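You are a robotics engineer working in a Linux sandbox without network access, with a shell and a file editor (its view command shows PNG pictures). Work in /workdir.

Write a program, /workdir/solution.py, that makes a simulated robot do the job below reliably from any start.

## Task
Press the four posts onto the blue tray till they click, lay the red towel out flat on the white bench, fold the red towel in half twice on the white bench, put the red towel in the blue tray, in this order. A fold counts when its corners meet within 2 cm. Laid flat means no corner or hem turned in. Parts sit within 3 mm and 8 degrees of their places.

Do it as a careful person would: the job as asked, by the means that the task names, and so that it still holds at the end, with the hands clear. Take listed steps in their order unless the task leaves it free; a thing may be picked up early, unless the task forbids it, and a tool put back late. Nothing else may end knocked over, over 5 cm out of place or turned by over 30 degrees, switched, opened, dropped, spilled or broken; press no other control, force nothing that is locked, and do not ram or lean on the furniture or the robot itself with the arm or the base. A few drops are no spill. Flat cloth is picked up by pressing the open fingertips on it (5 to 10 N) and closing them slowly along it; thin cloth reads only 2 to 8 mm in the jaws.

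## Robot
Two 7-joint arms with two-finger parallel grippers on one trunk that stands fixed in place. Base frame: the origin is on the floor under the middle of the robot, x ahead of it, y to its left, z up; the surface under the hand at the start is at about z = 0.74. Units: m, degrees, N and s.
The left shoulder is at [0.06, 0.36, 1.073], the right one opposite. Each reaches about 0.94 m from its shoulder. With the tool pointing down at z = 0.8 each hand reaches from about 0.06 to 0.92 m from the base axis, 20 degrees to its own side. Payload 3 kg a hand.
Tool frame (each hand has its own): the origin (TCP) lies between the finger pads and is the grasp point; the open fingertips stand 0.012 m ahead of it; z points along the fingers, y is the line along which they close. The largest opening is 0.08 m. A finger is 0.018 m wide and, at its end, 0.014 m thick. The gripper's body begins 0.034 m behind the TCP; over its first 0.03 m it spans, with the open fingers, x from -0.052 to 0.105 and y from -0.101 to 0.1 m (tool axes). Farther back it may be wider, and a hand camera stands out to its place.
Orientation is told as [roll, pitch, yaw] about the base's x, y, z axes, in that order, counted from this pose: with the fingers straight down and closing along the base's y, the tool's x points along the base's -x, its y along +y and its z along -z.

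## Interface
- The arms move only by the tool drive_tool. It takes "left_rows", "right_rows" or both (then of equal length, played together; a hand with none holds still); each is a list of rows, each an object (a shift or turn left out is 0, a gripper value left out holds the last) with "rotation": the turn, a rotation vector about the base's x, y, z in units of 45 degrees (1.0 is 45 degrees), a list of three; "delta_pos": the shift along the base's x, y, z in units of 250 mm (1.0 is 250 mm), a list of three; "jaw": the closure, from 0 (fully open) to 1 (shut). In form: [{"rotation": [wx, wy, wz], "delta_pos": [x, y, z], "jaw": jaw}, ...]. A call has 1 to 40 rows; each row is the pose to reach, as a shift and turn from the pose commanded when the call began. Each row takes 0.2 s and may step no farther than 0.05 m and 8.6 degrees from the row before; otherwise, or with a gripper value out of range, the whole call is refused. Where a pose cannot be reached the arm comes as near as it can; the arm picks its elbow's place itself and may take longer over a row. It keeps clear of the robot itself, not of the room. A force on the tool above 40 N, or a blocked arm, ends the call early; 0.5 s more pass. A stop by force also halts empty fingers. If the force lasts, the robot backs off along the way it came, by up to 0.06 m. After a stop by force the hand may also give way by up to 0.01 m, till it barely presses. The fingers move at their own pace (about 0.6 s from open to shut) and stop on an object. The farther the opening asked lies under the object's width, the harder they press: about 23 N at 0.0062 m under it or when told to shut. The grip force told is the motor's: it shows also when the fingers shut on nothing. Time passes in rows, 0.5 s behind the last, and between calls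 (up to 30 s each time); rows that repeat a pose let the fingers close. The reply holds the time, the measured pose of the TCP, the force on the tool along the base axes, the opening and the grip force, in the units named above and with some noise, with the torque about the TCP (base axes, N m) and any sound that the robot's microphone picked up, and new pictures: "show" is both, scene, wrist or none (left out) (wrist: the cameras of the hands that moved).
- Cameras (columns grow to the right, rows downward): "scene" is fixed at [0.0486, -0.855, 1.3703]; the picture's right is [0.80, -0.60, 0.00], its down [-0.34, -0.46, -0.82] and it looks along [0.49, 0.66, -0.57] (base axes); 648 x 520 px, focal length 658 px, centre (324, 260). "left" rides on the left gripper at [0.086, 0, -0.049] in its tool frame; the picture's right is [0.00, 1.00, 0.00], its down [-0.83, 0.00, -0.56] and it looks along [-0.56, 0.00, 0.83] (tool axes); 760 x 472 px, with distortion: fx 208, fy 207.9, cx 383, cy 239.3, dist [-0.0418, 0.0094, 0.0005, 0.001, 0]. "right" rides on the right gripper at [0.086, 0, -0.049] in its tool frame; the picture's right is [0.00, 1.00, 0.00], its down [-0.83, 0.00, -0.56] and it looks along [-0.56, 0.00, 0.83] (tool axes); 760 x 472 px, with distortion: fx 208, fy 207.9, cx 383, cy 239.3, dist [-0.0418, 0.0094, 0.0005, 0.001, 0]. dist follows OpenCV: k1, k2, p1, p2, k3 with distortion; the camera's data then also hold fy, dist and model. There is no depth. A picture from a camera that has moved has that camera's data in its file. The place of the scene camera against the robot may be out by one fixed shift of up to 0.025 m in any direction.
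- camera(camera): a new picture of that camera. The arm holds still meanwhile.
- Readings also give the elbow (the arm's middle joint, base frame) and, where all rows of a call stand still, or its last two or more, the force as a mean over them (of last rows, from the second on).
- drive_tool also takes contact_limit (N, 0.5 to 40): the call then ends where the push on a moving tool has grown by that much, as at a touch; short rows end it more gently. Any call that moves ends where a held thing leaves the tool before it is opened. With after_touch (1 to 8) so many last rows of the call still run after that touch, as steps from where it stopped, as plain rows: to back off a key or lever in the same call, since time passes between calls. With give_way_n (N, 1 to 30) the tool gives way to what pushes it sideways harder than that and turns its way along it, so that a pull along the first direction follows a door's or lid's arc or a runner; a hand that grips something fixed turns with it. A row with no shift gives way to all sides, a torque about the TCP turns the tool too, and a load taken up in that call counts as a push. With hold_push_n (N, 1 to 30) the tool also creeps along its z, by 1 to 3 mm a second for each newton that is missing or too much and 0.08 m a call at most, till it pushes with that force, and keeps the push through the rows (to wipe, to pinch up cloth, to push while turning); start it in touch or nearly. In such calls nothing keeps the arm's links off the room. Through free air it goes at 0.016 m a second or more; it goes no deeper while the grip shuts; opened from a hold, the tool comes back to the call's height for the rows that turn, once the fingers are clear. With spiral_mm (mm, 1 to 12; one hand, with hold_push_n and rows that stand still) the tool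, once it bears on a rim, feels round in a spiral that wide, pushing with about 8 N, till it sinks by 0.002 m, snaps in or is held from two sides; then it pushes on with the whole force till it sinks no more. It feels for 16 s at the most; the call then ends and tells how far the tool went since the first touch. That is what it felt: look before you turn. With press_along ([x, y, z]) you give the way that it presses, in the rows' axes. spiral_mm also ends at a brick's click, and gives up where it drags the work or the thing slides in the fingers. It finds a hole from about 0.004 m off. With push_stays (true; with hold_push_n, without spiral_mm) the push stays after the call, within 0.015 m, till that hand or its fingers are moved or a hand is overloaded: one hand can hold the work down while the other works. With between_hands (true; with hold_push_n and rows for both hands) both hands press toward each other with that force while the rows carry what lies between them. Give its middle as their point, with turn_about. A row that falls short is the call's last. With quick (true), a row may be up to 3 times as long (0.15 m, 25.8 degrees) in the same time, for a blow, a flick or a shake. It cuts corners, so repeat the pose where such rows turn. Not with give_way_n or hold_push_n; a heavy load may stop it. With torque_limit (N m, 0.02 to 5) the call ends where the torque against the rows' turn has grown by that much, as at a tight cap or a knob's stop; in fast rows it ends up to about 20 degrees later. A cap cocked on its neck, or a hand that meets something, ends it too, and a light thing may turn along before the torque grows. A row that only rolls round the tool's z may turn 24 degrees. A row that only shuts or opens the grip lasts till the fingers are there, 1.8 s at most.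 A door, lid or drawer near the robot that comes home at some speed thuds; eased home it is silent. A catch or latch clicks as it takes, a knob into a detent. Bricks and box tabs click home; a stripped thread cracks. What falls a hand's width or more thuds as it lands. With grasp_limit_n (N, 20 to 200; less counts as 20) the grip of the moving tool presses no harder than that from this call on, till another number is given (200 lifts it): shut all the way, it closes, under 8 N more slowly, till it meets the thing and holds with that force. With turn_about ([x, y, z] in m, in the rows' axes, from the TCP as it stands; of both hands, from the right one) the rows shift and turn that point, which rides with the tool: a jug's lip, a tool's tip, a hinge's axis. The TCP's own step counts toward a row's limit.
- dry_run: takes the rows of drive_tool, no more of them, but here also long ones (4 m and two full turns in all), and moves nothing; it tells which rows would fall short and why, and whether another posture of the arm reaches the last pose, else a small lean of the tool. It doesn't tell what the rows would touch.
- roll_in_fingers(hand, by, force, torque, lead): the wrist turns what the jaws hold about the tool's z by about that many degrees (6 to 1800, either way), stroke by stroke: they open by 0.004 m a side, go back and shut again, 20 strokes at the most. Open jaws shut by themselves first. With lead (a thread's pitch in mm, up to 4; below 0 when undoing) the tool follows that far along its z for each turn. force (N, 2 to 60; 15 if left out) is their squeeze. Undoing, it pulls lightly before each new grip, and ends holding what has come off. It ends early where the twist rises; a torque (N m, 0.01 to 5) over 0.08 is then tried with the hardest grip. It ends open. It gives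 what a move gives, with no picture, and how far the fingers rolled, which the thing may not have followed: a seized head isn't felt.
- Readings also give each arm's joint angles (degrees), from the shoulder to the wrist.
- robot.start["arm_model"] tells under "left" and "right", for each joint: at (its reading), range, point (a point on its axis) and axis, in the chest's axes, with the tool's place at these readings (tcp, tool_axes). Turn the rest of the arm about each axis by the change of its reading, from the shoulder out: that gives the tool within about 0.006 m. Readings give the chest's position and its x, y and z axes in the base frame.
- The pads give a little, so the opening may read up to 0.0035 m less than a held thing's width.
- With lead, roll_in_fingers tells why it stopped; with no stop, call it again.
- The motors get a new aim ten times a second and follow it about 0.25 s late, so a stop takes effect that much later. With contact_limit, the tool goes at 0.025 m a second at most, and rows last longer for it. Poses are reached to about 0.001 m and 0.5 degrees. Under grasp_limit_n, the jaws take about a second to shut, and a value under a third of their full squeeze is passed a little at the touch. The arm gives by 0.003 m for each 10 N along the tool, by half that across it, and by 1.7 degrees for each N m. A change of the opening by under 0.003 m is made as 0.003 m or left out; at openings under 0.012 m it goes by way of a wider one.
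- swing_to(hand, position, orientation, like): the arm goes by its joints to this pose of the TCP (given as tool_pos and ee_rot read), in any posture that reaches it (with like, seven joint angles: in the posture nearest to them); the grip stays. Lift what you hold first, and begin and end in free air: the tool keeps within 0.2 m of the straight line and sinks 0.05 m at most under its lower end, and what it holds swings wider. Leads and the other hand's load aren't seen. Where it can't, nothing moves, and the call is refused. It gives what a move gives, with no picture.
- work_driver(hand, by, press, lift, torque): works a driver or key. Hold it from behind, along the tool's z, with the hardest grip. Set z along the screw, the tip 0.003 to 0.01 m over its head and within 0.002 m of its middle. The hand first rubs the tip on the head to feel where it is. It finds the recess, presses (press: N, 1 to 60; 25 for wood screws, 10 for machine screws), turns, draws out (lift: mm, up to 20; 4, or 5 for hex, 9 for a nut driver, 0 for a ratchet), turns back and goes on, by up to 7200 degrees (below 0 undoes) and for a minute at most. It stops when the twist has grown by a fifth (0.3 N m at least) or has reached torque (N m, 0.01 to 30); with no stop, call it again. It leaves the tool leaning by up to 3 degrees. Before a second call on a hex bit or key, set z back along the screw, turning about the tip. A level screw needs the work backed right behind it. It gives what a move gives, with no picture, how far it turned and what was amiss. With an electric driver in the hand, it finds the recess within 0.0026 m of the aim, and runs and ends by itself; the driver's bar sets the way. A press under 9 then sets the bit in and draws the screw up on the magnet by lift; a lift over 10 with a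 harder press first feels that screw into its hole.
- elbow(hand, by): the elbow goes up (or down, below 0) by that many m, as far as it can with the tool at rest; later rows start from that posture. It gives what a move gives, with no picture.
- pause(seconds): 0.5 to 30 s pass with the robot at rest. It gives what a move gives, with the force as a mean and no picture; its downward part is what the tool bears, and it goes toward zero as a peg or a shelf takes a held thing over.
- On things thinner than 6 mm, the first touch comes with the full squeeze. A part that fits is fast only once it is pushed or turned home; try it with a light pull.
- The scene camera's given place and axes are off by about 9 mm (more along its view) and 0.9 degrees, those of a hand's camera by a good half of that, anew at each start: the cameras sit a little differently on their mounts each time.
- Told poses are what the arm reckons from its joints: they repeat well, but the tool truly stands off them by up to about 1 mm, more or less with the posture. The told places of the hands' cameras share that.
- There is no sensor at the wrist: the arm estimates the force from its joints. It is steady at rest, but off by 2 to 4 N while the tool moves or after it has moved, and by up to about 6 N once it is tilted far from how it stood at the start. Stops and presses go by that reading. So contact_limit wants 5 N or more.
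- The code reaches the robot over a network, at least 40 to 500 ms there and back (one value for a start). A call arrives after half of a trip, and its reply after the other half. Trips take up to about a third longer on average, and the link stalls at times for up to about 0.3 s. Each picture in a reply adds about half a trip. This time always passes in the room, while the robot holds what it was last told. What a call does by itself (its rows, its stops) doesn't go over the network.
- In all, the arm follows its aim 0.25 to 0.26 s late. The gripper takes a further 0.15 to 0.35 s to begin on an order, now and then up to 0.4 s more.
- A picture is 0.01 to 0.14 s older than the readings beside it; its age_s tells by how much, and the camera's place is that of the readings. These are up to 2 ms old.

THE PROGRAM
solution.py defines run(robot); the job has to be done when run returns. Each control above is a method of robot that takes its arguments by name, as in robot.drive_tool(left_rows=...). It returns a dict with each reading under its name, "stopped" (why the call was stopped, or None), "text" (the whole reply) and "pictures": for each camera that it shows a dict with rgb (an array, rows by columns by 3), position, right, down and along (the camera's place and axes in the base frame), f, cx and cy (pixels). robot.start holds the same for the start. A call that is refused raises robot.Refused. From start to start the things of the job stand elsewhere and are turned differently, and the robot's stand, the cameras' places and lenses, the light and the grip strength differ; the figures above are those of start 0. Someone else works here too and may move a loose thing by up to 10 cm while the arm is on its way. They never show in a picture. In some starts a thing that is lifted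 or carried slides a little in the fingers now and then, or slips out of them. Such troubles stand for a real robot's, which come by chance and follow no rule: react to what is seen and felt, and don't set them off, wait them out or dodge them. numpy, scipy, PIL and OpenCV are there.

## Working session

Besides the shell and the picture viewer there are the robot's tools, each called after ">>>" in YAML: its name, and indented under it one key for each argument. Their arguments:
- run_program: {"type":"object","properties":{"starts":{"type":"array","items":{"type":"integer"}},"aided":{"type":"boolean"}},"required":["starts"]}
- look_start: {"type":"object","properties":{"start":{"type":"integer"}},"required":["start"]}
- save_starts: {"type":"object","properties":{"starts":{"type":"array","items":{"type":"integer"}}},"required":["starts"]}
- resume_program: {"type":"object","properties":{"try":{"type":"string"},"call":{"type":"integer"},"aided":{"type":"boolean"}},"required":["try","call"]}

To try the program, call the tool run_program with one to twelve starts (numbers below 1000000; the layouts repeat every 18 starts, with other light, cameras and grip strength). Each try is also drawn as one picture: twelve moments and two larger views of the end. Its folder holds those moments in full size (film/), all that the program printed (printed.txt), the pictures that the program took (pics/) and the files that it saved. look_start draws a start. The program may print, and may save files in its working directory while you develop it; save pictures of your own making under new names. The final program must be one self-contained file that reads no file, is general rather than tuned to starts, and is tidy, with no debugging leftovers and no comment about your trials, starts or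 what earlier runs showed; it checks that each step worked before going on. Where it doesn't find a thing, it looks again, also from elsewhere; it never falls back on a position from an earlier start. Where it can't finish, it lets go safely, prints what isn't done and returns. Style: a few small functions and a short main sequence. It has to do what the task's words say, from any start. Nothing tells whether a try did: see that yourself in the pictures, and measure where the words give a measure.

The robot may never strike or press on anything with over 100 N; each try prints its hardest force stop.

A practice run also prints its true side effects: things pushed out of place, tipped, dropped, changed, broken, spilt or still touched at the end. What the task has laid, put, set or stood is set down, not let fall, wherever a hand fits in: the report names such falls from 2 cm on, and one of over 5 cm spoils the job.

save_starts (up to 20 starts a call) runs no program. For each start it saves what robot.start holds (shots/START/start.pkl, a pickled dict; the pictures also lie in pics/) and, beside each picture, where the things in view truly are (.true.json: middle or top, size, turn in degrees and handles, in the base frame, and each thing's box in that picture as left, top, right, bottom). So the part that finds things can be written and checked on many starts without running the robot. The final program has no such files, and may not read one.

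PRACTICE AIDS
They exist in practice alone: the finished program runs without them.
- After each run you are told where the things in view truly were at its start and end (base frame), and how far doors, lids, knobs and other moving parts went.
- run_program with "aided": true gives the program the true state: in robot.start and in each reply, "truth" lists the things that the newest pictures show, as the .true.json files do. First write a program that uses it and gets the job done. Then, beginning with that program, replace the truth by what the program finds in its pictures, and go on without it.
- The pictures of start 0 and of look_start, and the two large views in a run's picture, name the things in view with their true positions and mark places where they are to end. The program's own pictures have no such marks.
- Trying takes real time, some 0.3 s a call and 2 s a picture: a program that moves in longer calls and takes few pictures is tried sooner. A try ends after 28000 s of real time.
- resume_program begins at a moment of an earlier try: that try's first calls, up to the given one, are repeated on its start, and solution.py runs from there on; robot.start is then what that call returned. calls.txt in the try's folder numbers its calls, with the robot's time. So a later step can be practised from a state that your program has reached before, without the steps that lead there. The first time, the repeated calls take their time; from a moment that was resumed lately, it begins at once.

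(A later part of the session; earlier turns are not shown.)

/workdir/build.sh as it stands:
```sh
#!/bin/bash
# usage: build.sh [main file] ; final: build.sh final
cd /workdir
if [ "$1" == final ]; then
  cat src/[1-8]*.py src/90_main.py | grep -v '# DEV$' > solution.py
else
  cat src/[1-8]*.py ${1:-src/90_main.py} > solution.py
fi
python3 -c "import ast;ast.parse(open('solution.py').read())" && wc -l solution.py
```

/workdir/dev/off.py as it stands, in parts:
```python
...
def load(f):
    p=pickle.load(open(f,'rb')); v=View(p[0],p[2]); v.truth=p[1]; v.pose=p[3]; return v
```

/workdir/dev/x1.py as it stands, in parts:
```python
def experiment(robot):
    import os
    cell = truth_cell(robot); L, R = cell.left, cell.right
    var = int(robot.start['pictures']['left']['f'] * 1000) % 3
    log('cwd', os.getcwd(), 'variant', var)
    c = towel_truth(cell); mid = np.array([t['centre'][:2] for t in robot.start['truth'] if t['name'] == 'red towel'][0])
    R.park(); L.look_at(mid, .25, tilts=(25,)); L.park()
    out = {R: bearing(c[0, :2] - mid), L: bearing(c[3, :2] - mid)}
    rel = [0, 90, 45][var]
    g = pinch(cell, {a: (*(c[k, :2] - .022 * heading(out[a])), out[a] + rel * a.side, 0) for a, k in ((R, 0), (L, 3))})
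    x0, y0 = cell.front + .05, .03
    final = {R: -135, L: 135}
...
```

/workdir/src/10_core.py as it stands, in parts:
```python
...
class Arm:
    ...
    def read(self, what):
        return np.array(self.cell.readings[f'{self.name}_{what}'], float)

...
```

```bash
cd /workdir && cat src/10_core.py
```

```text
"""Fit four posts to a tray, spread a towel, fold it twice and lay it in the tray.

A pose is (x, y, z, yaw, tilt): the TCP's place, the turn about the vertical and the lean about
the line along which the fingers close. Units are m, degrees, N and s.
"""
import itertools

import cv2
import numpy as np
from scipy.optimize import least_squares
from scipy.spatial import cKDTree
from scipy.spatial.transform import Rotation
import pickle, time, traceback  # DEV

BENCH = 0.74
BENCH_DEPTH, BENCH_LEFT = 0.67, 1.01  # its depth, and how far it runs on to the left of the tray
TRAY_HALF = np.array([0.125, 0.165])
TRAY_FLOOR, TRAY_RIM, PIN_TOP = BENCH + 0.005, BENCH + 0.016, BENCH + 0.03
PINS = np.array([(1, 1), (1, -1), (-1, -1), (-1, 1)]) * [0.1147, 0.1547]
POST_LENGTH, POST_RADIUS = 0.055, 0.0102
LEAFLET_HALF, LEAFLET_HEIGHT, LEAFLET_SLOPE = 0.21, 0.27, 57
UP = np.array([0, 0, 1.0])
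T0 = time.time()  # DEV
def log(*a): print('%4.0f' % (time.time() - T0), *[np.round(x, 4).tolist() if isinstance(x, (np.ndarray, float, np.floating)) else x for x in a], file=open('log.txt', 'a'))  # DEV
def keep(name, thing, n=[0]): n[0] += 1; pickle.dump(thing, open(f'p{n[0]:03d}_{name}.pkl', 'wb')); log('kept', n[0], name)  # DEV


class Unfinished(Exception):
    """A step of the job could not be done."""


# ---------------------------------------------------------------- geometry

def heading(yaw):
    return np.array([np.cos(np.radians(yaw)), np.sin(np.radians(yaw))])


def bearing(vector):
    return np.degrees(np.arctan2(vector[1], vector[0]))


def unit(vector):
    return vector / max(np.linalg.norm(vector), 1e-9)


def wrap(angle):
    return (angle + 180) % 360 - 180


def spin(yaw):
    """The 2 x 2 matrix of a turn in the bench's plane."""
    return np.column_stack([heading(yaw), heading(yaw + 90)])


def tool_axes(pose, roll=0):
    pose = np.asarray(pose, float)
    angles = np.stack([np.zeros(pose.shape[:-1]) + roll, pose[..., 4], pose[..., 3]], -1)
    return Rotation.from_euler('xyz', angles, degrees=True).as_matrix() * [-1, 1, -1]


def raised(pose, height):
    return np.asarray(pose, float) + [0, 0, height, 0, 0]


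def densify(ways, step, turn):
    """Cut ways (count, waypoints, 5) into equally many short steps; the first pose is left out."""
    poses = []
    for a, b in zip(ways.swapaxes(0, 1), ways.swapaxes(0, 1)[1:]):
        need = max(np.linalg.norm((b - a)[:, :3], axis=1).max() / step,
                   np.linalg.norm((b - a)[:, 3:], axis=1).max() / turn, 1)
        count = int(np.ceil(need))
        poses += [a + (b - a) * k / count for k in range(1, count + 1)]
    return np.stack(poses, 1)


# ---------------------------------------------------------------- the arms

# Spheres (x, y, z, radius in the tool's frame) that cover the hand, its camera and the wrist.
HAND = np.array([(0, y, z, r) for y in (-.078, -.04, 0, .04, .078) for z, r in ((-.056, .023), (-.082, .031))]
                + [(-.04, 0, -.067, .017), (-.04, 0, -.088, .017), (.095, 0, -.069, .019), (.06, 0, -.085, .012),
                   (0, .05, -.13, .045), (0, -.05, -.13, .045), (0, 0, -.15, .055), (0, 0, -.2, .06), (0, 0, -.25, .06)])
CAMERA = np.array([0.086, 0, -0.049])
MAX_OPENING = 0.08
# Postures from which the search for joint angles sets out.
POSTURES = np.array([(-swivel, 25, swivel, 110, twist, 50, roll) for swivel, twist in ((0, 0), (30, -60), (-30, 60), (0, 80), (0, -80))
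                     for roll in (-150, -45, 60)], float)


class Arm:
    """One arm: its latest readings, its kinematics and the correction of its camera's mount."""

    def __init__(self, cell, name):
        model, chest = cell.robot.start['arm_model'][name], np.array(cell.robot.start['chest position'])
        self.cell, self.name, self.side = cell, name, 1 if name == 'left' else -1
        self.zero = np.array(model['at'])
        self.low, self.high = np.array(model['range']).T + [[7], [-7]]
        self.low[3] = 38
        self.points, self.axes = np.array(model['point']) + chest, np.array(model['axis'])
        self.tcp, self.frame = np.array(model['tcp']) + chest, np.array(model['tool_axes']).T
        self.shoulder = self.points[0, :2]
        self.mount = np.zeros(6)
        self.yaw = 0.0

    def read(self, what):
        return np.array(self.cell.readings[f'{self.name}_{what}'], float)

    @property
    def pose(self):
        _, tilt, yaw = self.read('ee_rot')
        return np.array([*self.read('tool_pos'), self.yaw + wrap(yaw - self.yaw), tilt])

    @property
    def turn(self):
        return tool_axes(self.pose, self.read('ee_rot')[0])

    @property
    def other(self):
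        return self.cell.right if self is self.cell.left else self.cell.left

    def forward(self, joints):
        """TCPs, tool axes, joint points and joint axes for many sets of joint angles."""
        turn, shift = np.tile(np.eye(3), (len(joints), 1, 1)), np.zeros((len(joints), 3))
        points, axes = [], []
        for point, axis, change in zip(self.points, self.axes, (joints - self.zero).T):
            points.append(turn @ point + shift)
            axes.append(turn @ axis)
            turn = turn @ Rotation.from_rotvec(np.outer(change, axis), degrees=True).as_matrix()
            shift = points[-1] - turn @ point
        return turn @ self.tcp + shift, turn @ self.frame, np.stack(points, 1), np.stack(axes, 1)

    def inverse(self, poses, joints, rounds=4):
        """Joint angles that reach the poses by the least change from those given; and which poses are reached."""
        wanted = tool_axes(poses)
        for left in range(rounds, -1, -1):
            tcp, frame, points, axes = self.forward(joints)
            twist = Rotation.from_matrix(wanted @ frame.swapaxes(1, 2)).as_rotvec()
            error = np.hstack([poses[:, :3] - tcp, .25 * twist])
            if not left:
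                return joints, np.linalg.norm(error, axis=1) < .002
            jacobian = np.concatenate([np.cross(axes, tcp[:, None] - points), .25 * axes], 2)
            change = jacobian @ np.linalg.solve(jacobian.swapaxes(1, 2) @ jacobian + 2e-4 * np.eye(6), error[..., None])
            change = np.degrees(change[..., 0])
            joints = np.clip(joints + change / np.maximum(1, np.abs(change).max(1)[:, None] / 25), self.low, self.high)

    def spheres(self, joints, opening):
        """Centres and radii of spheres round the fingers, the hand and the forearm."""
        fingers = [(0, side * (opening / 2 + out), z, r) for side in (-1, 1)
                   for out, z, r in ((.007, .001, .009), (.012, -.02, .012))]
        hand = np.vstack([fingers, HAND])
        tcp, frame, points, axes = self.forward(joints)
        wrist, elbow, across = points[:, 5], points[:, 3], .07 * axes[:, 5]
        links = [wrist, wrist + across, wrist - across, .7 * wrist + .3 * elbow, .35 * wrist + .65 * elbow, elbow]
        centres = np.hstack([tcp[:, None] + hand[:, :3] @ frame.swapaxes(1, 2), np.stack(links, 1)])
        return centres, np.r_[hand[:, 3], .085, .075, .075, .1, .09, .11]

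    def discomfort(self, joints, opening, margin=.001, alone=False):
        """How near postures come to things and to the joints' limits: infinite where the arm would touch."""
        centres, radii = self.spheres(joints, opening)
        gaps = self.cell.clearance(centres) - radii
        if not alone:
            others, sizes = self.other.spheres(self.other.read('joint angles')[None], MAX_OPENING)
            gaps = np.minimum(gaps, (np.linalg.norm(centres[:, :, None] - others, axis=3) - sizes).min(2) - radii - .02)
        slack = np.minimum(joints - self.low, self.high - joints).min(1)
        strain = np.maximum(0, 1 - slack / 25) + np.maximum(0, np.abs(joints[:, 2]) / 40 - .5)
        strain += np.maximum(0, 1 - gaps[:, 4:14].min(1) / .03) + 2 * np.maximum(0, 1 - gaps[:, 18:].min(1) / .05)
        return np.where(gaps.min(1) > margin, strain, np.inf)

    def rate(self, ways, joints, opening=MAX_OPENING, alone=False):
        """The worst discomfort along each way, begun in its own posture; infinite where the arm can't follow."""
        costs, joints = np.zeros(len(ways)), joints.copy()
        for poses in densify(ways, .04, 12).swapaxes(0, 1):
            alive = np.isfinite(costs)
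            if alive.any():
                joints[alive], reached = self.inverse(poses[alive], joints[alive])
                here = np.where(reached, self.discomfort(joints[alive], opening, alone=alone), np.inf)
                costs[alive] = np.maximum(costs[alive], here)
        return costs

    def rate_swings(self, postures):
        """The cost of going by the joints from the present posture to each of others."""
        start, costs = self.read('joint angles'), np.zeros(len(postures))
        ends = self.forward(np.vstack([start, postures]))[0]
        for part in np.arange(.1, .95, .1):
            joints = start + part * (postures - start)
            tcp = self.forward(joints)[0]
            astray = np.linalg.norm(tcp - (1 - part) * ends[0] - part * ends[1:], axis=1) > .18
            astray |= tcp[:, 2] < np.minimum(ends[0, 2], ends[1:, 2]) - .04
            costs[astray | np.isinf(self.discomfort(joints, MAX_OPENING, margin=.02))] = np.inf
        return costs + np.abs(postures - start).max(1) / 200

    def plan(self, ways, extra=0, swing=True, worst=4, **options):
        """Postures in which to begin some of the ways, as (cost, posture, way), the best first."""
        ways = np.array([[way[0], *way] for way in ways], float)
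        extra = np.repeat(np.zeros(len(ways)) + extra, len(POSTURES))
        ways, seeds = np.repeat(ways, len(POSTURES), 0), np.tile(POSTURES, (len(ways), 1))
        seeds[:, 0] -= self.side * bearing((ways[:, 0, :2] - self.shoulder).T)
        postures, reached = self.inverse(ways[:, 0], seeds, rounds=20)
        costs = np.where(reached, extra, np.inf)
        if reached.any():
            costs[reached] += self.rate(ways[reached], postures[reached], **options)
        good = costs - extra < worst
        costs[~good] = np.inf
        if good.any() and swing:
            costs[good] += self.rate_swings(postures[good])
        log('plan', self.name, len(ways), reached.sum(), good.sum(), np.isfinite(costs).sum(), costs.min(), 'q', postures[costs.argmin()].round())  # DEV
        return [(costs[k], postures[k], ways[k, 1:]) for k in np.argsort(costs)[:4] if np.isfinite(costs[k])]

    def swing(self, ways, **options):
        """Swing to the first pose of the handiest of several ways, and return that way; or None."""
        plans = self.plan(ways, **options)
        if not plans and self.pose[2] < 1.04 and self.plan(ways, swing=False, **options):
            self.park()
            plans = self.plan(ways, **options)
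        return self.take_up(plans)

    def take_up(self, plans):
        for _, posture, way in plans:
            try:
                reply = self.cell.call('swing_to', hand=self.name, position=way[0, :3].tolist(), like=posture.tolist(),
                                       orientation=[0.0, float(way[0, 4]), float(wrap(way[0, 3]))])
            except self.cell.robot.Refused as e:  # DEV
                log('REFUSED', e); continue  # DEV
            except self.cell.robot.Refused:
                continue
            self.yaw = way[0, 3]
            return None if reply['stopped'] else way
        return None

    def park(self):
        """Take the hand up and to its own side of the work."""
        home = np.array([.42, self.cell.tray[1] + (.72 if self.side > 0 else -.05), 1.05, 0, 15])
        if np.linalg.norm((self.pose - home)[:3]) < .01 or self.take_up(self.plan([[home]])) is not None:
            return
        self.move([[*self.pose[:2], max(1, self.pose[2]), self.pose[3], 15]])
        if self.take_up(self.plan([[home]]) + self.plan([[home]], swing=False)) is None:
            raise Unfinished(f'the {self.name} hand could not be moved aside')

    def move(self, way, **options):
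        return self.cell.drive({self: way}, **options)

    def set_jaws(self, openings, **options):
        rows = [{'jaw': float(1 - opening / MAX_OPENING)} for opening in openings]
        return self.cell.call('drive_tool', **{f'{self.name}_rows': rows}, **options)

    def look(self):
        picture = self.cell.call('camera', camera=self.name)['pictures'][self.name]
        keep(self.name, (picture, self.cell.readings.get('truth'), self.mount, self.pose))  # DEV
        return View(picture, self.mount)

    def look_at(self, spot, distance, yaws=(0,), tilts=(15, 0, -15, -30)):
        """A picture of a spot on the bench, from as steep above as the arm can manage; or None."""
        ways, extra = [], []
        for yaw, tilt in itertools.product(yaws, tilts):
            axes = tool_axes([0, 0, 0, yaw, tilt])
            eye = np.array([*spot, BENCH]) - distance * axes @ [-.36, 0, .93]
            ways.append([(*(eye - axes @ CAMERA), yaw, tilt)])
            extra.append((tilts[0] - tilt) / 15)
        return None if self.swing(ways, extra=extra) is None else self.look()


class Cell:
    """The robot and what is known of the things round it."""

    def __init__(self, robot):
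        self.robot, self.readings = robot, dict(robot.start)
        self.left, self.right = Arm(self, 'left'), Arm(self, 'right')
        self.tray = self.leaflet = self.heap = self.front = self.end = None
        self.loose, self.fitted = [], []

    def call(self, control, **arguments):
        reply = getattr(self.robot, control)(**arguments)
        self.readings.update(reply)
        if control != 'camera':  # DEV
            for arm in (self.left, self.right):  # DEV
                if f'{arm.name}_rows' in arguments or arguments.get('hand') == arm.name: log('  t', reply['time_s'], arm.name, arm.pose, 'F', arm.read('ft_force'), 'w', arm.read('grip_width'), arm.read('grip_force'), 'q', arm.read('joint angles').round())  # DEV
            extra = [l for l in reply['text'].split('\n') if not l.startswith(('left', 'right', 'chest', 'time_s'))]  # DEV
            if extra: log('     ', extra)  # DEV
        return reply

    def drive(self, ways, speed=.22, opening=None, **options):
        """Move one arm or both through their waypoints; stops early where a call is stopped."""
        arms = list(ways)
        paths = densify(np.array([[arm.pose, *ways[arm]] for arm in arms], float), speed * .2, 8)
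        while True:
            turned = np.abs(paths[:, :40, 3] - [[arm.pose[3]] for arm in arms]).max(0)
            count = max(1, np.cumprod(turned < 160).sum())
            rows = {}
            for arm, path in zip(arms, paths[:, :count]):
                turns = Rotation.from_matrix(tool_axes(path) @ arm.turn.T).as_rotvec(degrees=True) / 45
                shifts = (path[:, :3] - arm.pose[:3]) / .25
                jaw = {} if opening is None else {'jaw': float(1 - opening / MAX_OPENING)}
                rows[f'{arm.name}_rows'] = [{'delta_pos': s.tolist(), 'rotation': t.tolist(), **jaw}
                                            for s, t in zip(shifts, turns)]
                arm.yaw = (arm.pose[3] + path[-1, 3]) / 2
            reply = self.call('drive_tool', **rows, **options)
            for arm in arms:
                arm.yaw = arm.pose[3]
            paths = paths[:, count:]
            if reply['stopped'] or not paths.shape[1]:
                return reply
            if any(np.linalg.norm(path[0, :3] - arm.pose[:3]) > .049 for arm, path in zip(arms, paths)):
                return {**reply, 'stopped': 'the arm fell short'}

    def pins(self):
        return self.tray[:2] + PINS @ spin(self.tray[2]).T

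    def beside_tray(self, spots):
        """How far spots lie outside the tray's outline (below 0 inside)."""
        return (np.abs((spots - self.tray[:2]) @ spin(self.tray[2])) - TRAY_HALF).max(-1)

    def from_heap(self, spots):
        return self.heap.query(spots)[0] if self.heap else np.ones(spots.shape[:-1])

    def clearance(self, points):
        """Distance of points from the bench, the walls and the rigid things on the bench."""
        spots, z = points[..., :2], points[..., 2]
        gaps = [z - BENCH, np.hypot(self.from_heap(spots), np.maximum(z - BENCH - .02, 0))]
        for arm in (self.left, self.right):
            gaps.append(np.hypot(np.linalg.norm(spots - arm.shoulder, axis=-1), np.maximum(z - 1.1, 0)) - .115)
        if self.front is not None:
            gaps += [self.front + BENCH_DEPTH - spots[..., 0], self.end - spots[..., 1]]
        if self.tray is not None:
            outside = self.beside_tray(spots)
            gaps += [np.hypot(np.maximum(np.abs(outside + .002) - .002, 0), np.maximum(z - TRAY_RIM, 0)),
                     np.maximum(outside, z - TRAY_FLOOR)]
            for index, pin in enumerate(self.pins()):
                top, radius = (TRAY_RIM + .047, .011) if index in self.fitted else (PIN_TOP - .008, .009)
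                gaps.append(np.hypot(np.linalg.norm(spots - pin, axis=-1), np.maximum(z - top, 0)) - radius)
        if self.leaflet is not None:
            behind, aside = np.moveaxis((spots - self.leaflet[:2]) @ spin(self.leaflet[2]), -1, 0)
            face = np.stack([z - BENCH, -behind], -1) @ heading(LEAFLET_SLOPE)
            gaps.append(np.maximum.reduce([face, np.abs(aside) - LEAFLET_HALF, z - BENCH - LEAFLET_HEIGHT]) - .004)
        for post in self.loose:
            along, across = np.moveaxis((spots - post[:2]) @ spin(post[2]), -1, 0)
            gaps.append(np.sqrt(np.maximum(np.abs(along) - .02, 0) ** 2 + across ** 2 + (z - BENCH - .01) ** 2) - .011)
        return np.minimum.reduce(gaps)
```

```bash
cd /workdir && cat src/20_vision.py
```

```text
# ---------------------------------------------------------------- pictures

class View:
    """A white-balanced picture and the camera that took it."""

    def __init__(self, picture, mount=np.zeros(6)):
        self.picture = picture
        rgb = cv2.GaussianBlur(picture['rgb'].astype(np.float32), (0, 0), .6) + 1
        grey = rgb[(rgb.min(2) > .65 * rgb.max(2)) & (rgb[..., 1] > 60)]
        self.rgb = rgb / np.median(grey / grey[:, 1:2], 0) if len(grey) else rgb
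        self.lens = np.array([[picture['f'], 0, picture['cx']], [0, picture.get('fy', picture['f']), picture['cy']],
                              [0, 0, 1]], float)
        self.distortion = np.array(picture.get('dist', np.zeros(5)), float)
        self.correct(mount)

    def correct(self, mount):
        """Place the camera by its told pose and a correction (shift, turn) in its own axes."""
        told = np.column_stack([self.picture[key] for key in ('right', 'down', 'along')])
        self.eye = self.picture['position'] + told @ mount[:3]
        self.axes = told @ Rotation.from_rotvec(mount[3:]).as_matrix()

    def pixels(self, points):
        local = (np.asarray(points) - self.eye) @ self.axes
        x, y = np.moveaxis(local[..., :2] / np.maximum(local[..., 2:], 1e-3), -1, 0)
        k1, k2, p1, p2, _ = self.distortion
        square = x * x + y * y
        gain = 1 + k1 * square + k2 * square ** 2
        bent = np.stack([x * gain + 2 * p1 * x * y + p2 * (square + 2 * x * x),
                         y * gain + 2 * p2 * x * y + p1 * (square + 2 * y * y)], -1)
        return bent * np.diag(self.lens)[:2] + self.lens[:2, 2]

    def spots(self, pixels, z=BENCH):
        """Where the rays through pixels meet the level z."""
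        flat = cv2.undistortPoints(np.reshape(pixels, (-1, 1, 2)).astype(float), self.lens, self.distortion)[:, 0]
        rays = np.c_[flat, np.ones(len(flat))] @ self.axes.T
        return self.eye[:2] + rays[:, :2] * (z - self.eye[2]) / np.minimum(rays[:, 2:], -1e-3)

    def sample(self, points):
        """The colours at a grid (rows, columns, 3) of points; 0 outside the picture."""
        return cv2.remap(self.rgb, self.pixels(points).astype(np.float32), None, cv2.INTER_LINEAR)

    def outlines(self, has_colour, least=25):
        mask = has_colour(cv2.resize(self.rgb, None, fx=2, fy=2)).astype(np.uint8)
        found = cv2.findContours(mask, cv2.RETR_EXTERNAL, cv2.CHAIN_APPROX_NONE)[0]
        return [outline[:, 0] / 2 - .25 for outline in found if cv2.contourArea(outline) >= 4 * least]

    def holds(self, outline):
        return outline.min() > 1 and (outline.max(0) < np.array(self.rgb.shape[1::-1]) - 2).all()


def is_yellow(rgb):
    r, g, b = np.moveaxis(rgb, -1, 0)
    return (g - b > .3 * g) & (g > .62 * r) & (r > 25) & (r > .95 * g)


def is_blue(rgb):
    r, g, b = np.moveaxis(rgb, -1, 0)
    return (b - r > .27 * b) & (b > 1.12 * g) & (b > 18)


def box_round(spots):
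    """Middle, long side, short side and direction of the long side of the least rectangle round spots."""
    middle, (a, b), yaw = cv2.minAreaRect((1000 * spots).astype(np.float32))
    return np.array(middle) / 1000, max(a, b) / 1000, min(a, b) / 1000, yaw + 90 * (b > a)


def area_of(spots):
    return cv2.contourArea((1000 * spots).astype(np.float32)) / 1e6


def rings(profile, angles=range(0, 360, 15)):
    """Points on circles (place along x, radius) about the x axis; angles count from the top."""
    return np.array([[(x, *(radius * heading(angle))[::-1]) for angle in angles] for x, radius in profile])


# A post's surface, with its socket toward +x.
POST = rings([(POST_LENGTH / 2, POST_RADIUS)] + [(-POST_LENGTH / 2 + .006 * (1 - heading(a)[1]), POST_RADIUS * heading(a)[0])
                                                 for a in (0, 20, 40, 60, 75, 90)]).reshape(-1, 3)
FAN = np.column_stack([heading(angle) for angle in range(0, 360, 15)])


def lying(post, points=POST, floor=BENCH):
    """Points of a post that lies at (x, y, direction of its socket), in the base frame."""
    return np.concatenate([points[..., :2] @ spin(post[2]).T + post[:2], points[..., 2:] + floor + POST_RADIUS], -1)


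def overhang(view, outline, points):
    """By how many pixels the picture of a convex body stands out over an outline, in each direction."""
    return (view.pixels(points) @ FAN).max(0) - (outline @ FAN).max(0)


def socket_signs(view, post, floor):
    """How plainly the picture shows this post's ring, and its hole where that faces the camera."""
    facing = int(bearing([view.eye[2] - floor, (view.eye[:2] - post[:2]) @ heading(post[2] + 90)]))
    skin = rings([(x, POST_RADIUS) for x in np.arange(.005, .0181, .0005)], range(facing - 40, facing + 41, 8))
    shade = view.sample(lying(post, skin, floor))[..., 0].mean(1) + 1
    ring = (1 - 2 * shade[5:-5] / (shade[:-10] + shade[10:])).max()
    hole = lying(post, rings([(POST_LENGTH / 2, .002)]), floor)
    shown = unit(view.eye - hole[0, 0])[:2] @ heading(post[2])
    darkness = 1 - view.sample(hole)[..., 0].mean() / np.median(shade)
    return min(ring, .04), np.clip(shown - .15, 0, .3) * (darkness - .18 - .4 * shown)


def find_posts(cell, view):
    """The posts that lie in full view, as (pose, outline, how sure its direction is)."""
    found = []
    for outline in filter(view.holds, view.outlines(is_yellow)):
        middle, length, _, yaw = box_round(view.spots(outline, BENCH + POST_RADIUS))
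        if not .04 < length < .11 or cell.clearance(np.r_[middle, BENCH + .03]) < -.012 or middle[1] < cell.tray[1] - .3:
            continue
        if any(np.linalg.norm(view.spots(outline, TRAY_RIM + .03) - cell.pins()[pin], axis=1).min() < .016 for pin in cell.fitted):
            continue
        floor = floor_at(cell, middle)
        fits = [least_squares(lambda post: overhang(view, outline, lying(post, floor=floor)), [*middle, yaw + flip],
                              x_scale=[.001, .001, 3], max_nfev=12) for flip in (0, 180)]
        signs = [sum(socket_signs(view, fit.x, floor)) - .15 * fit.fun.std() for fit in fits]
        best = fits[int(np.argmax(signs))]
        size = np.linalg.norm(np.ptp(outline, axis=0))
        if best.fun.std() < .3 + .022 * size and abs(best.fun.mean()) < .6 + .03 * size:
            found.append((best.x, outline, abs(signs[0] - signs[1])))
    return found


def floor_at(cell, spot):
    return TRAY_FLOOR if cell.tray is not None and cell.beside_tray(spot) < 0 else BENCH


def find_tray(view):
    """The tray's middle and the direction of its short sides, or None."""
    for outline in sorted(view.outlines(is_blue, 800), key=len, reverse=True):
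        spots = view.spots(outline, TRAY_RIM - .004)
        middle, length, width, yaw = box_round(spots)
        if np.abs([width, length] - 2 * TRAY_HALF).max() < .028 and area_of(spots) > .75 * length * width:
            return np.array([*middle, yaw + 90])
    return None


def find_leaflet(view):
    """The middle of the leaflet's foot and the way it leans, from the two blue figures low on it; or None."""
    figures = []
    for outline in filter(view.holds, view.outlines(is_blue, 80)):
        spots = view.spots(outline, BENCH + .055)
        if .004 < area_of(spots) < .04:
            moments = cv2.moments(outline.astype(np.float32))
            figures.append(view.spots([moments['m10'] / moments['m00'], moments['m01'] / moments['m00']], BENCH + .055)[0])
    for left, right in sorted(itertools.permutations(figures, 2), key=lambda pair: pair[0][0] + pair[1][0]):
        yaw = wrap(bearing(left - right) - 90)
        if abs(np.linalg.norm(left - right) - .202) < .018 and abs(yaw) < 30:
            return np.array([*((left + right) / 2 - .035 * heading(yaw)), yaw])
    return None


def level_grid(xs, ys, z=BENCH):
    return np.stack(np.meshgrid(xs, ys, [z], indexing='ij'), -1)[:, :, 0]


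def find_front(view, y):
    """The x of the bench's front edge near y: the first long, sharp step from the dark floor to the bright top."""
    xs = np.arange(.2, .62, .002)
    shade = np.log(view.sample(level_grid(xs, np.arange(y - .25, y + .25, .004)))[..., 1] + 5)
    smooth = cv2.blur(shade, (9, 3))
    grain = cv2.blur(np.abs(shade - cv2.blur(shade, (5, 5))), (9, 3))
    plain = np.median(smooth - 8 * grain, axis=1)
    seen = np.median(shade, axis=1) > np.log(6)
    return xs[4 + np.argmax((plain[8:] - plain[:-8]) * seen[:-8])]


def find_pin(view, guess):
    """The place of the bare pin near a guess: a grey disc amid the blue. Or None."""
    steps = np.arange(-32, 33) * .0005
    r, _, b = np.moveaxis(view.sample(level_grid(guess[0] + steps, guess[1] + steps, PIN_TOP - .002)), -1, 0)
    blue = np.clip((b - r) / (b + 1) / .45, 0, 1).astype(np.float32)
    radii = np.hypot(*np.meshgrid(steps[17:-17], steps[17:-17]))
    disc, ring = radii < .0038, (radii > .0045) & (radii < .007)
    match = cv2.matchTemplate(blue, (ring / ring.sum() - disc / disc.sum()).astype(np.float32), cv2.TM_CCORR)
    log('pin match', match.max())  # DEV
    return guess + steps[15:-15][list(np.unravel_index(match.argmax(), match.shape))] if match.max() > .36 else None


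def shows_yellow(view, points):
    """Whether a post's colour fills the places of a grid of points in the picture."""
    return np.mean(is_yellow(view.sample(points))) > .9


def find_heap(cell, view):
    """The spots that the crumpled towel covers, as a tree to search; or None."""
    spots = level_grid(cell.front + np.arange(0, BENCH_DEPTH, .004), np.arange(cell.tray[1], cell.end, .004), BENCH + .015)
    r, g, _ = np.moveaxis(view.sample(spots), -1, 0)
    red = cv2.morphologyEx(((r > 1.6 * g) & (r > 20)).astype(np.uint8), cv2.MORPH_OPEN, np.ones((2, 2)))
    red = cv2.morphologyEx(red, cv2.MORPH_CLOSE, np.ones((7, 7))) > 0
    return cKDTree(spots[red][:, :2]) if red.any() else None


def calibrate(cell, views):
    """Correct the mounts of the hands' cameras so that all their views agree on where the posts lie."""
    arms = list(views)
    sights = [(arms.index(arm), view, *sight) for arm in arms for view in views[arm] for sight in find_posts(cell, view)]
    posts, matched = [], []
    for camera, view, post, outline, _ in sorted(sights, key=lambda sight: -sight[4]):
        gaps = [np.linalg.norm(post[:2] - known[:2]) for known in posts]
        if min(gaps, default=1) > .03:
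            posts.append(post)
            gaps.append(0)
        matched.append((camera, view, int(np.argmin(gaps)), outline))

    def errors(x):
        parts = [x[:12] / np.tile([.004, .004, .006, .006, .006, .006], 2)]
        for camera, view, index, outline in matched:
            view.correct(x[6 * camera:6 * camera + 6])
            ahead, behind = overhang(view, outline, lying(x[12 + 3 * index:15 + 3 * index])).reshape(2, -1)
            parts += [ahead - behind, .2 * (ahead + behind - np.mean(ahead + behind))]
        return np.concatenate(parts)

    scale = np.r_[np.tile([.001] * 3 + [.003] * 3, 2), np.tile([.001, .001, 3], len(posts))]
    x = least_squares(errors, np.r_[np.zeros(12), np.ravel(posts)], loss='soft_l1', x_scale=scale, max_nfev=25).x
    for camera, arm in enumerate(arms):
        arm.mount = x[6 * camera:6 * camera + 6]
        for view in views[arm]:
            view.correct(arm.mount)
    counts = np.bincount([index for _, _, index, _ in matched], minlength=len(posts))
    log('calibrated', x[:12], counts, x[12:].reshape(-1, 3))  # DEV
    return [x[12 + 3 * index:15 + 3 * index] for index in np.argsort(-counts)[:4] if counts[index] > 1]
```

```bash
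cd /workdir && cat src/30_posts.py; cat dev/m_posts.py dev/off.py dev/mont.py
```

```text
# ---------------------------------------------------------------- looking round

def first(things):
    return next((thing for thing in things if thing is not None), None)


def overviews(arm, ys):
    """Pictures from high over the front of the bench, taken as they are asked for."""
    for y in ys:
        if arm.swing([[(.42, y, 1.08, 0, 15)]]) is not None:
            yield arm.look()


def locate_tray(cell):
    """Look for the tray with the right hand, from over its last place and then from elsewhere."""
    for view in overviews(cell.right, np.array([0, .15, -.15, .3]) + (-.3 if cell.tray is None else cell.tray[1])):
        tray, cell.leaflet = find_tray(view), first([find_leaflet(view), cell.leaflet])
        if tray is not None:
            if cell.tray is not None:
                tray[2] = cell.tray[2] + wrap(2 * (tray[2] - cell.tray[2])) / 2
            cell.tray = tray
            log('tray', tray, 'leaflet', cell.leaflet)  # DEV
            return view
    raise Unfinished('the tray was not found')


def survey(cell):
    """Find the tray, the leaflet and the bench's edge, and correct both cameras on the posts."""
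    views = [View(cell.robot.start['pictures'][name]) for name in ('right', 'left', 'scene')]
    cell.tray, cell.leaflet = first(map(find_tray, views)), first(map(find_leaflet, views[:2]))
    if cell.tray is not None:
        cell.left.park()
    view = locate_tray(cell)
    if cell.leaflet is None:
        closer = (cell.right.look_at(cell.tray[:2] + [.2, y], .4) for y in (.1, 0))
        cell.leaflet = first(map(find_leaflet, filter(None, closer)))
    cell.front, cell.end = find_front(view, cell.tray[1] + .2), cell.tray[1] + BENCH_LEFT
    x, y = np.mean([post[:2] for post, _, _ in find_posts(cell, view)] or [cell.tray[:2] + [0, .3]], 0)
    views = {}
    for arm in (cell.left, cell.right):
        arm.other.park()
        views[arm] = list(overviews(arm, [y + .1 * arm.side]))
        for yaw, tilt, z in ((-60, 10, .92), (60, 10, .92), (0, 30, 1.0)):
            ways = [[(*([min(x, reach), y] + .03 * heading(yaw)), z, yaw, tilt)] for reach in (.62, .55, .48)]
            if arm.swing(ways, extra=[0, 1, 2]) is not None:
                views[arm].append(arm.look())
    cell.loose = calibrate(cell, views)
    cell.heap = first(find_heap(cell, view) for view in views[cell.left])
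    locate_tray(cell)


# ---------------------------------------------------------------- the posts

# A lying post is taken with the hand leaning toward its socket; a quarter turn then stands it on the socket.
PICK_TILT, FIT_TILT = -27, 63
GRIP_HEIGHT, GRIP_BACK, POST_OPENING = 0.0165, 0.0065, 0.042
AXIS_OFFSET, SOCKET_DROP = GRIP_HEIGHT - POST_RADIUS, GRIP_BACK + POST_LENGTH / 2
FIT_GRIP, ANY_GRIP = [(PICK_TILT, 0)], list(itertools.product((10, -10, -27, 30), (0, 180)))


def way_down(pose):
    return [raised(pose, height) for height in (.15, .07, 0)]


def way_to_post(cell, post, tilt=PICK_TILT, flip=0):
    spot = post[:2] - GRIP_BACK * heading(post[2])
    return way_down([*spot, floor_at(cell, post[:2]) + GRIP_HEIGHT, post[2] + flip, tilt])


def holds_post(arm):
    return .0155 < arm.read('grip_width') < .0235


def take_post(cell, arm, post, way):
    """Go down a way and take the post, if it still lies there as believed. Tells whether it is held."""
    arm.move(way[1:2], opening=POST_OPENING)
    view, floor = arm.look(), floor_at(cell, post[:2])
    core = rings([(x, .6 * POST_RADIUS) for x in np.linspace(-.023, .025, 9)], (-90, 0, 90))
    there = shows_yellow(view, lying(post, core, floor))
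    log('there', there, socket_signs(view, post + [0, 0, 180], floor))  # DEV
    if there and socket_signs(view, post + [0, 0, 180], floor)[1] > .02:
        cell.loose.append(post + [0, 0, 180])
    elif there:
        arm.move([raised(way[2], .028)])
        if not arm.move(way[2:], contact_limit=12)['stopped']:
            arm.set_jaws([0, 0])
        if not holds_post(arm):
            arm.set_jaws([POST_OPENING])
    arm.move(way[:1], speed=.15)
    return holds_post(arm)


def lay_post_down(cell, arm, tilt, flip):
    """Lay the held post on a free spot, turned so that the right hand can take it well. Returns its pose."""
    spots = level_grid(cell.front + np.arange(.08, .34, .04), cell.tray[1] + np.arange(.1, .7, .04))[..., :2].reshape(-1, 2)
    room = np.min([cell.beside_tray(spots), cell.from_heap(spots),
                   *(np.linalg.norm(spots - post[:2], axis=1) for post in cell.loose)], 0)
    reach = np.abs(np.linalg.norm(spots - cell.right.shoulder, axis=1) - .55)
    for spot in spots[np.argsort(.1 * reach - np.minimum(room, .09))[:16]]:
        picks = [way_to_post(cell, np.array([*spot, yaw])) for yaw in range(0, 360, 30)]
        handy = cell.right.plan(picks, swing=False, worst=1, opening=POST_OPENING, alone=True)
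        ways = [way_to_post(cell, np.array([*spot, way[0, 3]]), tilt, flip) for _, _, way in handy]
        way = arm.swing(ways, worst=1.5, opening=POST_OPENING) if ways else None
        if way is not None:
            arm.move([raised(way[2], .045)])
            arm.move(way[2:], contact_limit=12)
            arm.set_jaws([.03, POST_OPENING])
            arm.move(way[:1])
            return np.array([*spot, way[0, 3] - flip])
    raise Unfinished('there is no room to lay a post down')


def held_offset(arm, view):
    """Where the held post stands from the TCP; None if it has slid or leans, or shows its hole."""
    pose = arm.pose
    top = pose[2] + POST_LENGTH - SOCKET_DROP - .006
    for outline in view.outlines(is_yellow, 600):
        middle, length, width, _ = box_round(view.spots(outline, top))
        if np.linalg.norm(middle - pose[:2]) < .02: log('held', (middle - pose[:2]) @ spin(pose[3]), length, width)  # DEV
        crown = level_grid(middle[0] + np.linspace(-.004, .004, 5), middle[1] + np.linspace(-.004, .004, 5), top)
        if np.linalg.norm(middle - pose[:2] + AXIS_OFFSET * heading(pose[3])) < .0045 and length < 1.15 * width:
            shade = view.sample(crown)[..., 0]
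            return middle - pose[:2] if shade.min() > .6 * shade.max() and shows_yellow(view, crown) else None
    return None


def push_home(arm, seat):
    """Lower the post over its pin, feeling for the pin if it lands on it, and press. Tells whether it clicked."""
    arm.move([raised(seat, .04), raised(seat, .022)], speed=.1)
    replies = [arm.move([raised(seat, .005)], speed=.02, contact_limit=8)]
    feel = {'spiral_mm': 4} if arm.pose[2] > seat[2] + .009 else {}
    for options in ({'hold_push_n': 22, **feel}, {'hold_push_n': 30}):
        if not any('snap' in reply.get('heard', '') for reply in replies) and (feel or arm.pose[2] > seat[2] - .008):
            replies.append(arm.cell.call('drive_tool', right_rows=[{}] * 7, press_along=[0, 0, -1], **options))
            feel = {}
    return any('snap' in reply.get('heard', '') for reply in replies)


def fit_post(cell, index):
    """Press the post in the right hand onto a pin. Tells whether it clicked home."""
    arm = cell.right
    for _ in range(2):
        guess, ways = cell.pins()[index], []
        for yaw in range(0, 360, 10):
            seat = np.array([*(guess + AXIS_OFFSET * heading(yaw)), TRAY_RIM + SOCKET_DROP, yaw, FIT_TILT])
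            beside = seat + [*(.045 * heading(yaw)), .04, 0, 0]
            ways.append([raised(beside, .1), beside, raised(seat, .04), seat])
        way = arm.swing(ways, opening=.034)
        if way is None or not holds_post(arm):
            return False
        arm.move(way[1:2])
        view = arm.look()
        pin, offset = find_pin(view, guess), held_offset(arm, view)
        log('pin', pin, guess, offset)  # DEV
        clicked = pin is not None and offset is not None and push_home(arm, np.array([*(pin - offset), *way[-1, 2:]]))
        if clicked:
            arm.set_jaws([.034, .034])
            cell.fitted.append(index)
            cell.tray[:2] += (pin - guess) / 2
        arm.move([[*arm.pose[:2], way[1, 2], *way[1, 3:]], way[0]], speed=.12)
        if clicked or offset is None:
            return clicked
        locate_tray(cell)
    return False


def reach_for_post(cell):
    """Swing over the nearest post that can be taken for fitting, else over one that can be taken at all."""
    posts = sorted(cell.loose, key=lambda post: np.linalg.norm(post[:2] - cell.right.shoulder))
    for arm, grips, worst in ((cell.right, FIT_GRIP, 1.3), (cell.right, ANY_GRIP, 2), (cell.left, ANY_GRIP, 2)):
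        for post in posts:
            cell.loose = [other for other in posts if other is not post]
            ways = [way_to_post(cell, post, *grip) for grip in grips]
            if arm.plan(ways, swing=False, worst=worst, opening=POST_OPENING, alone=True):
                arm.other.park()
                way = arm.swing(ways, worst=worst, opening=POST_OPENING)
                if way is not None:
                    return arm, post, way, grips is FIT_GRIP
    raise Unfinished(f'{4 - len(cell.fitted)} of the posts could not be found or reached')


def look_for_posts(cell, last):
    """Look at the loose posts afresh: from close over a spot, and from further round if some are missing."""
    sights = []
    cell.left.park()
    rounds = [(cell.tray[:2] + shift, .36) for shift in ((0, .25), (0, 0), (-.1, .4), (.15, .35))]
    for spot, distance in [(last, .26), *rounds]:
        view = cell.right.look_at(spot, distance, yaws=(-30, 0, 30))
        sights += find_posts(cell, view) if view else []
        cell.loose = []
        for post, _, _ in sorted(sights, key=lambda sight: -len(sight[1])):
            if all(np.linalg.norm(post[:2] - known[:2]) > .018 for known in cell.loose):
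                cell.loose.append(post)
        if len(cell.loose) + len(cell.fitted) >= 4:
            break
    log('posts', np.array(cell.loose))  # DEV


def fit_posts(cell):
    """Press the four posts home, the far pins first. A post that lies unhandily is first laid elsewhere."""
    last = cell.tray[:2] + [0, .25]
    for _ in range(18):
        if len(cell.loose) + len(cell.fitted) < 4:
            look_for_posts(cell, last)
        arm, post, way, for_fitting = reach_for_post(cell)
        last = post[:2]
        if take_post(cell, arm, post, way) and for_fitting:
            bare = set(range(4)) - set(cell.fitted)
            fit_post(cell, max(bare, key=lambda index: np.linalg.norm(cell.pins()[index] - arm.shoulder)))
        if holds_post(arm):
            cell.loose.append(lay_post_down(cell, arm, way[0, 4], way[0, 3] - post[2]))
        if len(cell.fitted) == 4:
            return
    raise Unfinished(f'{4 - len(cell.fitted)} of the posts could not be fitted')


def run(robot):
    cell = Cell(robot)
    try:
        survey(cell)
        fit_posts(cell)
    except Exception:
        log(traceback.format_exc())
        print('FAILED')
import glob,json,sys
exec(''.join(open(f).read() for f in sorted(glob.glob('/workdir/src/[1-8]*.py'))))
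np.set_printoptions(precision=4,suppress=True,linewidth=200)
log=lambda *a: print(*a) if VERB[0] else None
VERB=[0]
def tr(st,name):
    for c in ('scene','right','left'):
        T=[t for t in json.load(open(f'/workdir/shots/{st%18}/pics/000_{c}.true.json'))['things'] if t['name']==name]
        if T: return T
class Rb: pass
def mkcell(st):
    r=Rb(); r.start=pickle.load(open(f'/workdir/shots/{st%18}/start.pkl','rb')); c=Cell(r)
    T=tr(st,'blue tray')[0]; c.tray=np.array([*T['centre'][:2],T['yaw']]); B=tr(st,'white bench')[0]['top']
    c.front=B[0]-.338; c.end=c.tray[1]+BENCH_LEFT
    L=tr(st,'leaflet'); c.leaflet=np.array([L[0]['centre'][0]-.095,L[0]['centre'][1],L[0]['yaw']+90]) if L else None
    return c
def load(f):
    p=pickle.load(open(f,'rb')); v=View(p[0],p[2]); v.truth=p[1]; v.pose=p[3]; return v
import sys,pickle,glob,cv2,numpy as np
def load(f):
    if f.endswith('.pkl'):
        return cv2.cvtColor(pickle.load(open(f,'rb'))[0]['rgb'],cv2.COLOR_RGB2BGR)
    return cv2.imread(f)
def mont(ims,cols=3,w=640,h=400,labels=None):
    out=[]
    for i,im in enumerate(ims):
        s=min(w/im.shape[1],h/im.shape[0]); im=cv2.resize(im,None,fx=s,fy=s,interpolation=cv2.INTER_AREA if s<1 else cv2.INTER_CUBIC)
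        c=np.zeros((h,w,3),np.uint8); c[:min(h,im.shape[0]),:min(w,im.shape[1])]=im[:h,:w]
        if labels: cv2.putText(c,labels[i],(3,14),0,0.45,(0,255,0),1)
        out.append(c)
    while len(out)%cols: out.append(np.zeros((h,w,3),np.uint8))
    return np.vstack([np.hstack(out[i:i+cols]) for i in range(0,len(out),cols)])
if __name__=='__main__':
    cols=int(sys.argv[1]); w=int(sys.argv[2]); h=int(sys.argv[3]); fs=sys.argv[4:]
    cv2.imwrite('/workdir/v/a.png',mont([load(f) for f in fs],cols,w,h,[f.split('/')[-1][:-4] for f in fs]))
```

```bash
cd /workdir && ls shots && python3 - <<'E'
import pickle
for s in (9,27,45,63,81,99,117):
    try:
        d=pickle.load(open(f'shots/{s}/start.pkl','rb'))
    except Exception as e: print(s,e); continue
    print(s,d['left_tool_pos'],d['right_tool_pos'],d['pictures']['scene']['f'],d['pictures']['scene']['position'],d['pictures']['scene']['rgb'].mean())
E
head -3 runs/007_start9/log.txt; ls runs/007_start9 | head -20
```

```text
0
1
10
11
117
12
13
14
15
16
17
2
27
3
4
45
5
6
63
7
8
81
9
99
9 [0.6333, 0.1735, 0.9961] [0.4205, -0.2991, 1.087] 647.4 [ 0.1607 -0.828   1.4661] 139.42608123615068
27 [0.407, 0.0552, 1.082] [0.5865, -0.3303, 0.9871] 665.7 [ 0.1843 -0.9115  1.3713] 100.97581018518518
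45 [0.5951, 0.1586, 1.0888] [0.5861, -0.3294, 1.0436] 615.9 [ 0.2248 -0.8991  1.4171] 108.99472538778095
63 [0.5431, 0.125, 1.0655] [0.534, -0.3063, 1.0317] 594.4 [-0.0208 -0.7454  1.3981] 138.90326547166825
81 [0.6395, 0.1602, 1.0074] [0.437, -0.2897, 1.017] 605.0 [ 0.0543 -0.7327  1.485 ] 139.3039391421336
99 [0.6294, 0.1355, 1.0058] [0.472, -0.3028, 1.0477] 714.3 [-0.1701 -1.3704  1.8674] 133.6579227999367
117 [0.5382, 0.1324, 1.0501] [0.4198, -0.3235, 1.0308] 553.8 [ 0.3413 -0.8229  1.5556] 106.43572728711618
   1 plan left 15 14 14 14 0.1744 q [9.0, -21.0, 2.0, 142.0, 3.0, 74.0, 9.0]
   3   t 2.0 left [0.4199, 0.2839, 1.0496, 0.1, 14.6] F [1.0, -0.6, 1.3] w 0.0801 0.1 q [10.0, -21.0, 1.0, 142.0, 3.0, 74.0, 9.0]
   3 plan right 15 14 14 14 0.0758 q [-5.0, -23.0, -5.0, 139.0, -5.0, 79.0, -8.0]
calls.txt
film
film.png
log.txt
p001_right.pkl
p002_left.pkl
p003_left.pkl
p004_left.pkl
p005_left.pkl
p006_right.pkl
p007_right.pkl
p008_right.pkl
p009_right.pkl
p010_right.pkl
p011_right.pkl
p012_right.pkl
p013_right.pkl
p014_right.pkl
p015_right.pkl
p016_right.pkl
```

```bash
cd /workdir && python3 - <<'E'
s=open('dev/x1.py').read()
s=s.replace("var = int(robot.start['pictures']['left']['f'] * 1000) % 3","var = variant(robot) % 3")
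open('dev/x1.py','w').write(s)
open('dev/x_base.py','a').write('''def variant(robot):
    return [647.4, 665.7, 615.9, 594.4, 605.0, 714.3, 553.8].index(round(robot.start['pictures']['scene']['f'], 1))
''')
E
cat dev/x_base.py dev/x1.py > /tmp/m.py; ./build.sh /tmp/m.py
```

```text
853 solution.py
```

>>> run_program:
  starts: [9,27,45]
  aided: true

```text
start 9: the program ran to its end; ended at 99 s after 44 calls; force stops 0; side effects: none; picture: runs/009_start9/film.png
truly, at the start (base frame, m): blue tray middle [0.524, -0.426, 0.755], turned 154.0 degrees; yellow post middle [0.703, -0.035, 0.75], turned 23.0 degrees; yellow post middle [0.597, -0.113, 0.75], turned 113.0 degrees; yellow post middle [0.515, -0.147, 0.75], turned 94.0 degrees; yellow post middle [0.499, -0.052, 0.75], turned 57.0 degrees; red towel middle [0.589, 0.123, 0.763], its own corners [[0.5, 0.012, 0.741], [0.553, 0.105, 0.741], [0.609, 0.097, 0.798], [0.517, 0.259, 0.741]], 22% lying open; white bench top [0.643, 0.02, 0.74], turned 90.0 degrees; towel tray top [0.524, -0.426, 0.745], turned 154.0 degrees
truly, at the end (base frame, m): blue tray middle [0.524, -0.426, 0.755], turned 154.0 degrees; yellow post middle [0.703, -0.035, 0.75], turned 23.0 degrees; yellow post middle [0.597, -0.113, 0.75], turned 113.0 degrees; yellow post middle [0.515, -0.147, 0.75], turned 94.0 degrees; yellow post middle [0.499, -0.052, 0.75], turned 57.0 degrees; red towel middle [0.443, 0.279, 0.749], its own corners [[0.369, 0.025, 0.75], [0.583, 0.099, 0.742], [0.385, 0.521, 0.753], [0.366, 0.525, 0.741]], 48% lying open; white bench top [0.643, 0.02, 0.74], turned 90.0 degrees; towel tray top [0.524, -0.426, 0.745], turned 154.0 degrees; red flush cap middle [0.445, -0.77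, 0.748], turned -90.0 degrees; blue jet middle [0.515, -0.78, 0.749], turned -90.0 degrees

start 27: the program ran to its end; ended at 10 s after 5 calls; force stops 0; side effects: none; picture: runs/009_start27/film.png
truly, at the start (base frame, m): blue tray middle [0.524, -0.426, 0.755], turned 154.0 degrees; yellow post middle [0.703, -0.035, 0.75], turned 23.0 degrees; yellow post middle [0.597, -0.113, 0.75], turned 113.0 degrees; yellow post middle [0.515, -0.147, 0.75], turned 94.0 degrees; yellow post middle [0.499, -0.052, 0.75], turned 57.0 degrees; red towel middle [0.589, 0.123, 0.763], its own corners [[0.5, 0.012, 0.741], [0.553, 0.105, 0.741], [0.609, 0.097, 0.798], [0.517, 0.259, 0.741]], 22% lying open; white bench top [0.643, 0.02, 0.74], turned 90.0 degrees; towel tray top [0.524, -0.426, 0.745], turned 154.0 degrees; leaflet middle [0.876, -0.282, 0.873], turned -93.0 degrees
truly, at the end (base frame, m): blue tray middle [0.524, -0.426, 0.755], turned 154.0 degrees; yellow post middle [0.703, -0.035, 0.75], turned 23.0 degrees; yellow post middle [0.597, -0.113, 0.75], turned 113.0 degrees; yellow post middle [0.515, -0.147, 0.75], turned 94.0 degrees; yellow post middle [0.499, -0.052, 0.75], turned 57.0 degrees; red towel middle [0.589, 0.123, 0.763], its own corners [[0.5, 0.012, 0.741], [0.553, 0.105, 0.741], [0.609, 0.097, 0.798], [0.517, 0.259, 0.741]], 22% lying open; white bench top [0.643, 0.02, 0.74], turned 90.0 degrees; towel tray top [0.524, -0.426, 0.745], turned 154.0 degrees
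FAILED

start 45: the program ran to its end; ended at 9 s after 5 calls; force stops 0; side effects: none; picture: runs/009_start45/film.png
truly, at the start (base frame, m): blue tray middle [0.524, -0.426, 0.755], turned 154.0 degrees; yellow post middle [0.703, -0.035, 0.75], turned 23.0 degrees; yellow post middle [0.597, -0.113, 0.75], turned 113.0 degrees; yellow post middle [0.515, -0.147, 0.75], turned 94.0 degrees; yellow post middle [0.499, -0.052, 0.75], turned 57.0 degrees; red towel middle [0.589, 0.123, 0.763], its own corners [[0.5, 0.012, 0.741], [0.553, 0.105, 0.741], [0.609, 0.097, 0.798], [0.517, 0.259, 0.741]], 22% lying open; white bench top [0.643, 0.02, 0.74], turned 90.0 degrees; towel tray top [0.524, -0.426, 0.745], turned 154.0 degrees; leaflet middle [0.876, -0.282, 0.873], turned -93.0 degrees
truly, at the end (base frame, m): blue tray middle [0.524, -0.426, 0.755], turned 154.0 degrees; yellow post middle [0.703, -0.035, 0.75], turned 23.0 degrees; yellow post middle [0.597, -0.113, 0.75], turned 113.0 degrees; yellow post middle [0.515, -0.147, 0.75], turned 94.0 degrees; yellow post middle [0.499, -0.052, 0.75], turned 57.0 degrees; red towel middle [0.589, 0.123, 0.763], its own corners [[0.5, 0.012, 0.741], [0.553, 0.105, 0.741], [0.609, 0.097, 0.798], [0.517, 0.259, 0.741]], 22% lying open; white bench top [0.643, 0.02, 0.74], turned 90.0 degrees; towel tray top [0.524, -0.426, 0.745], turned 154.0 degrees
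FAILED
```

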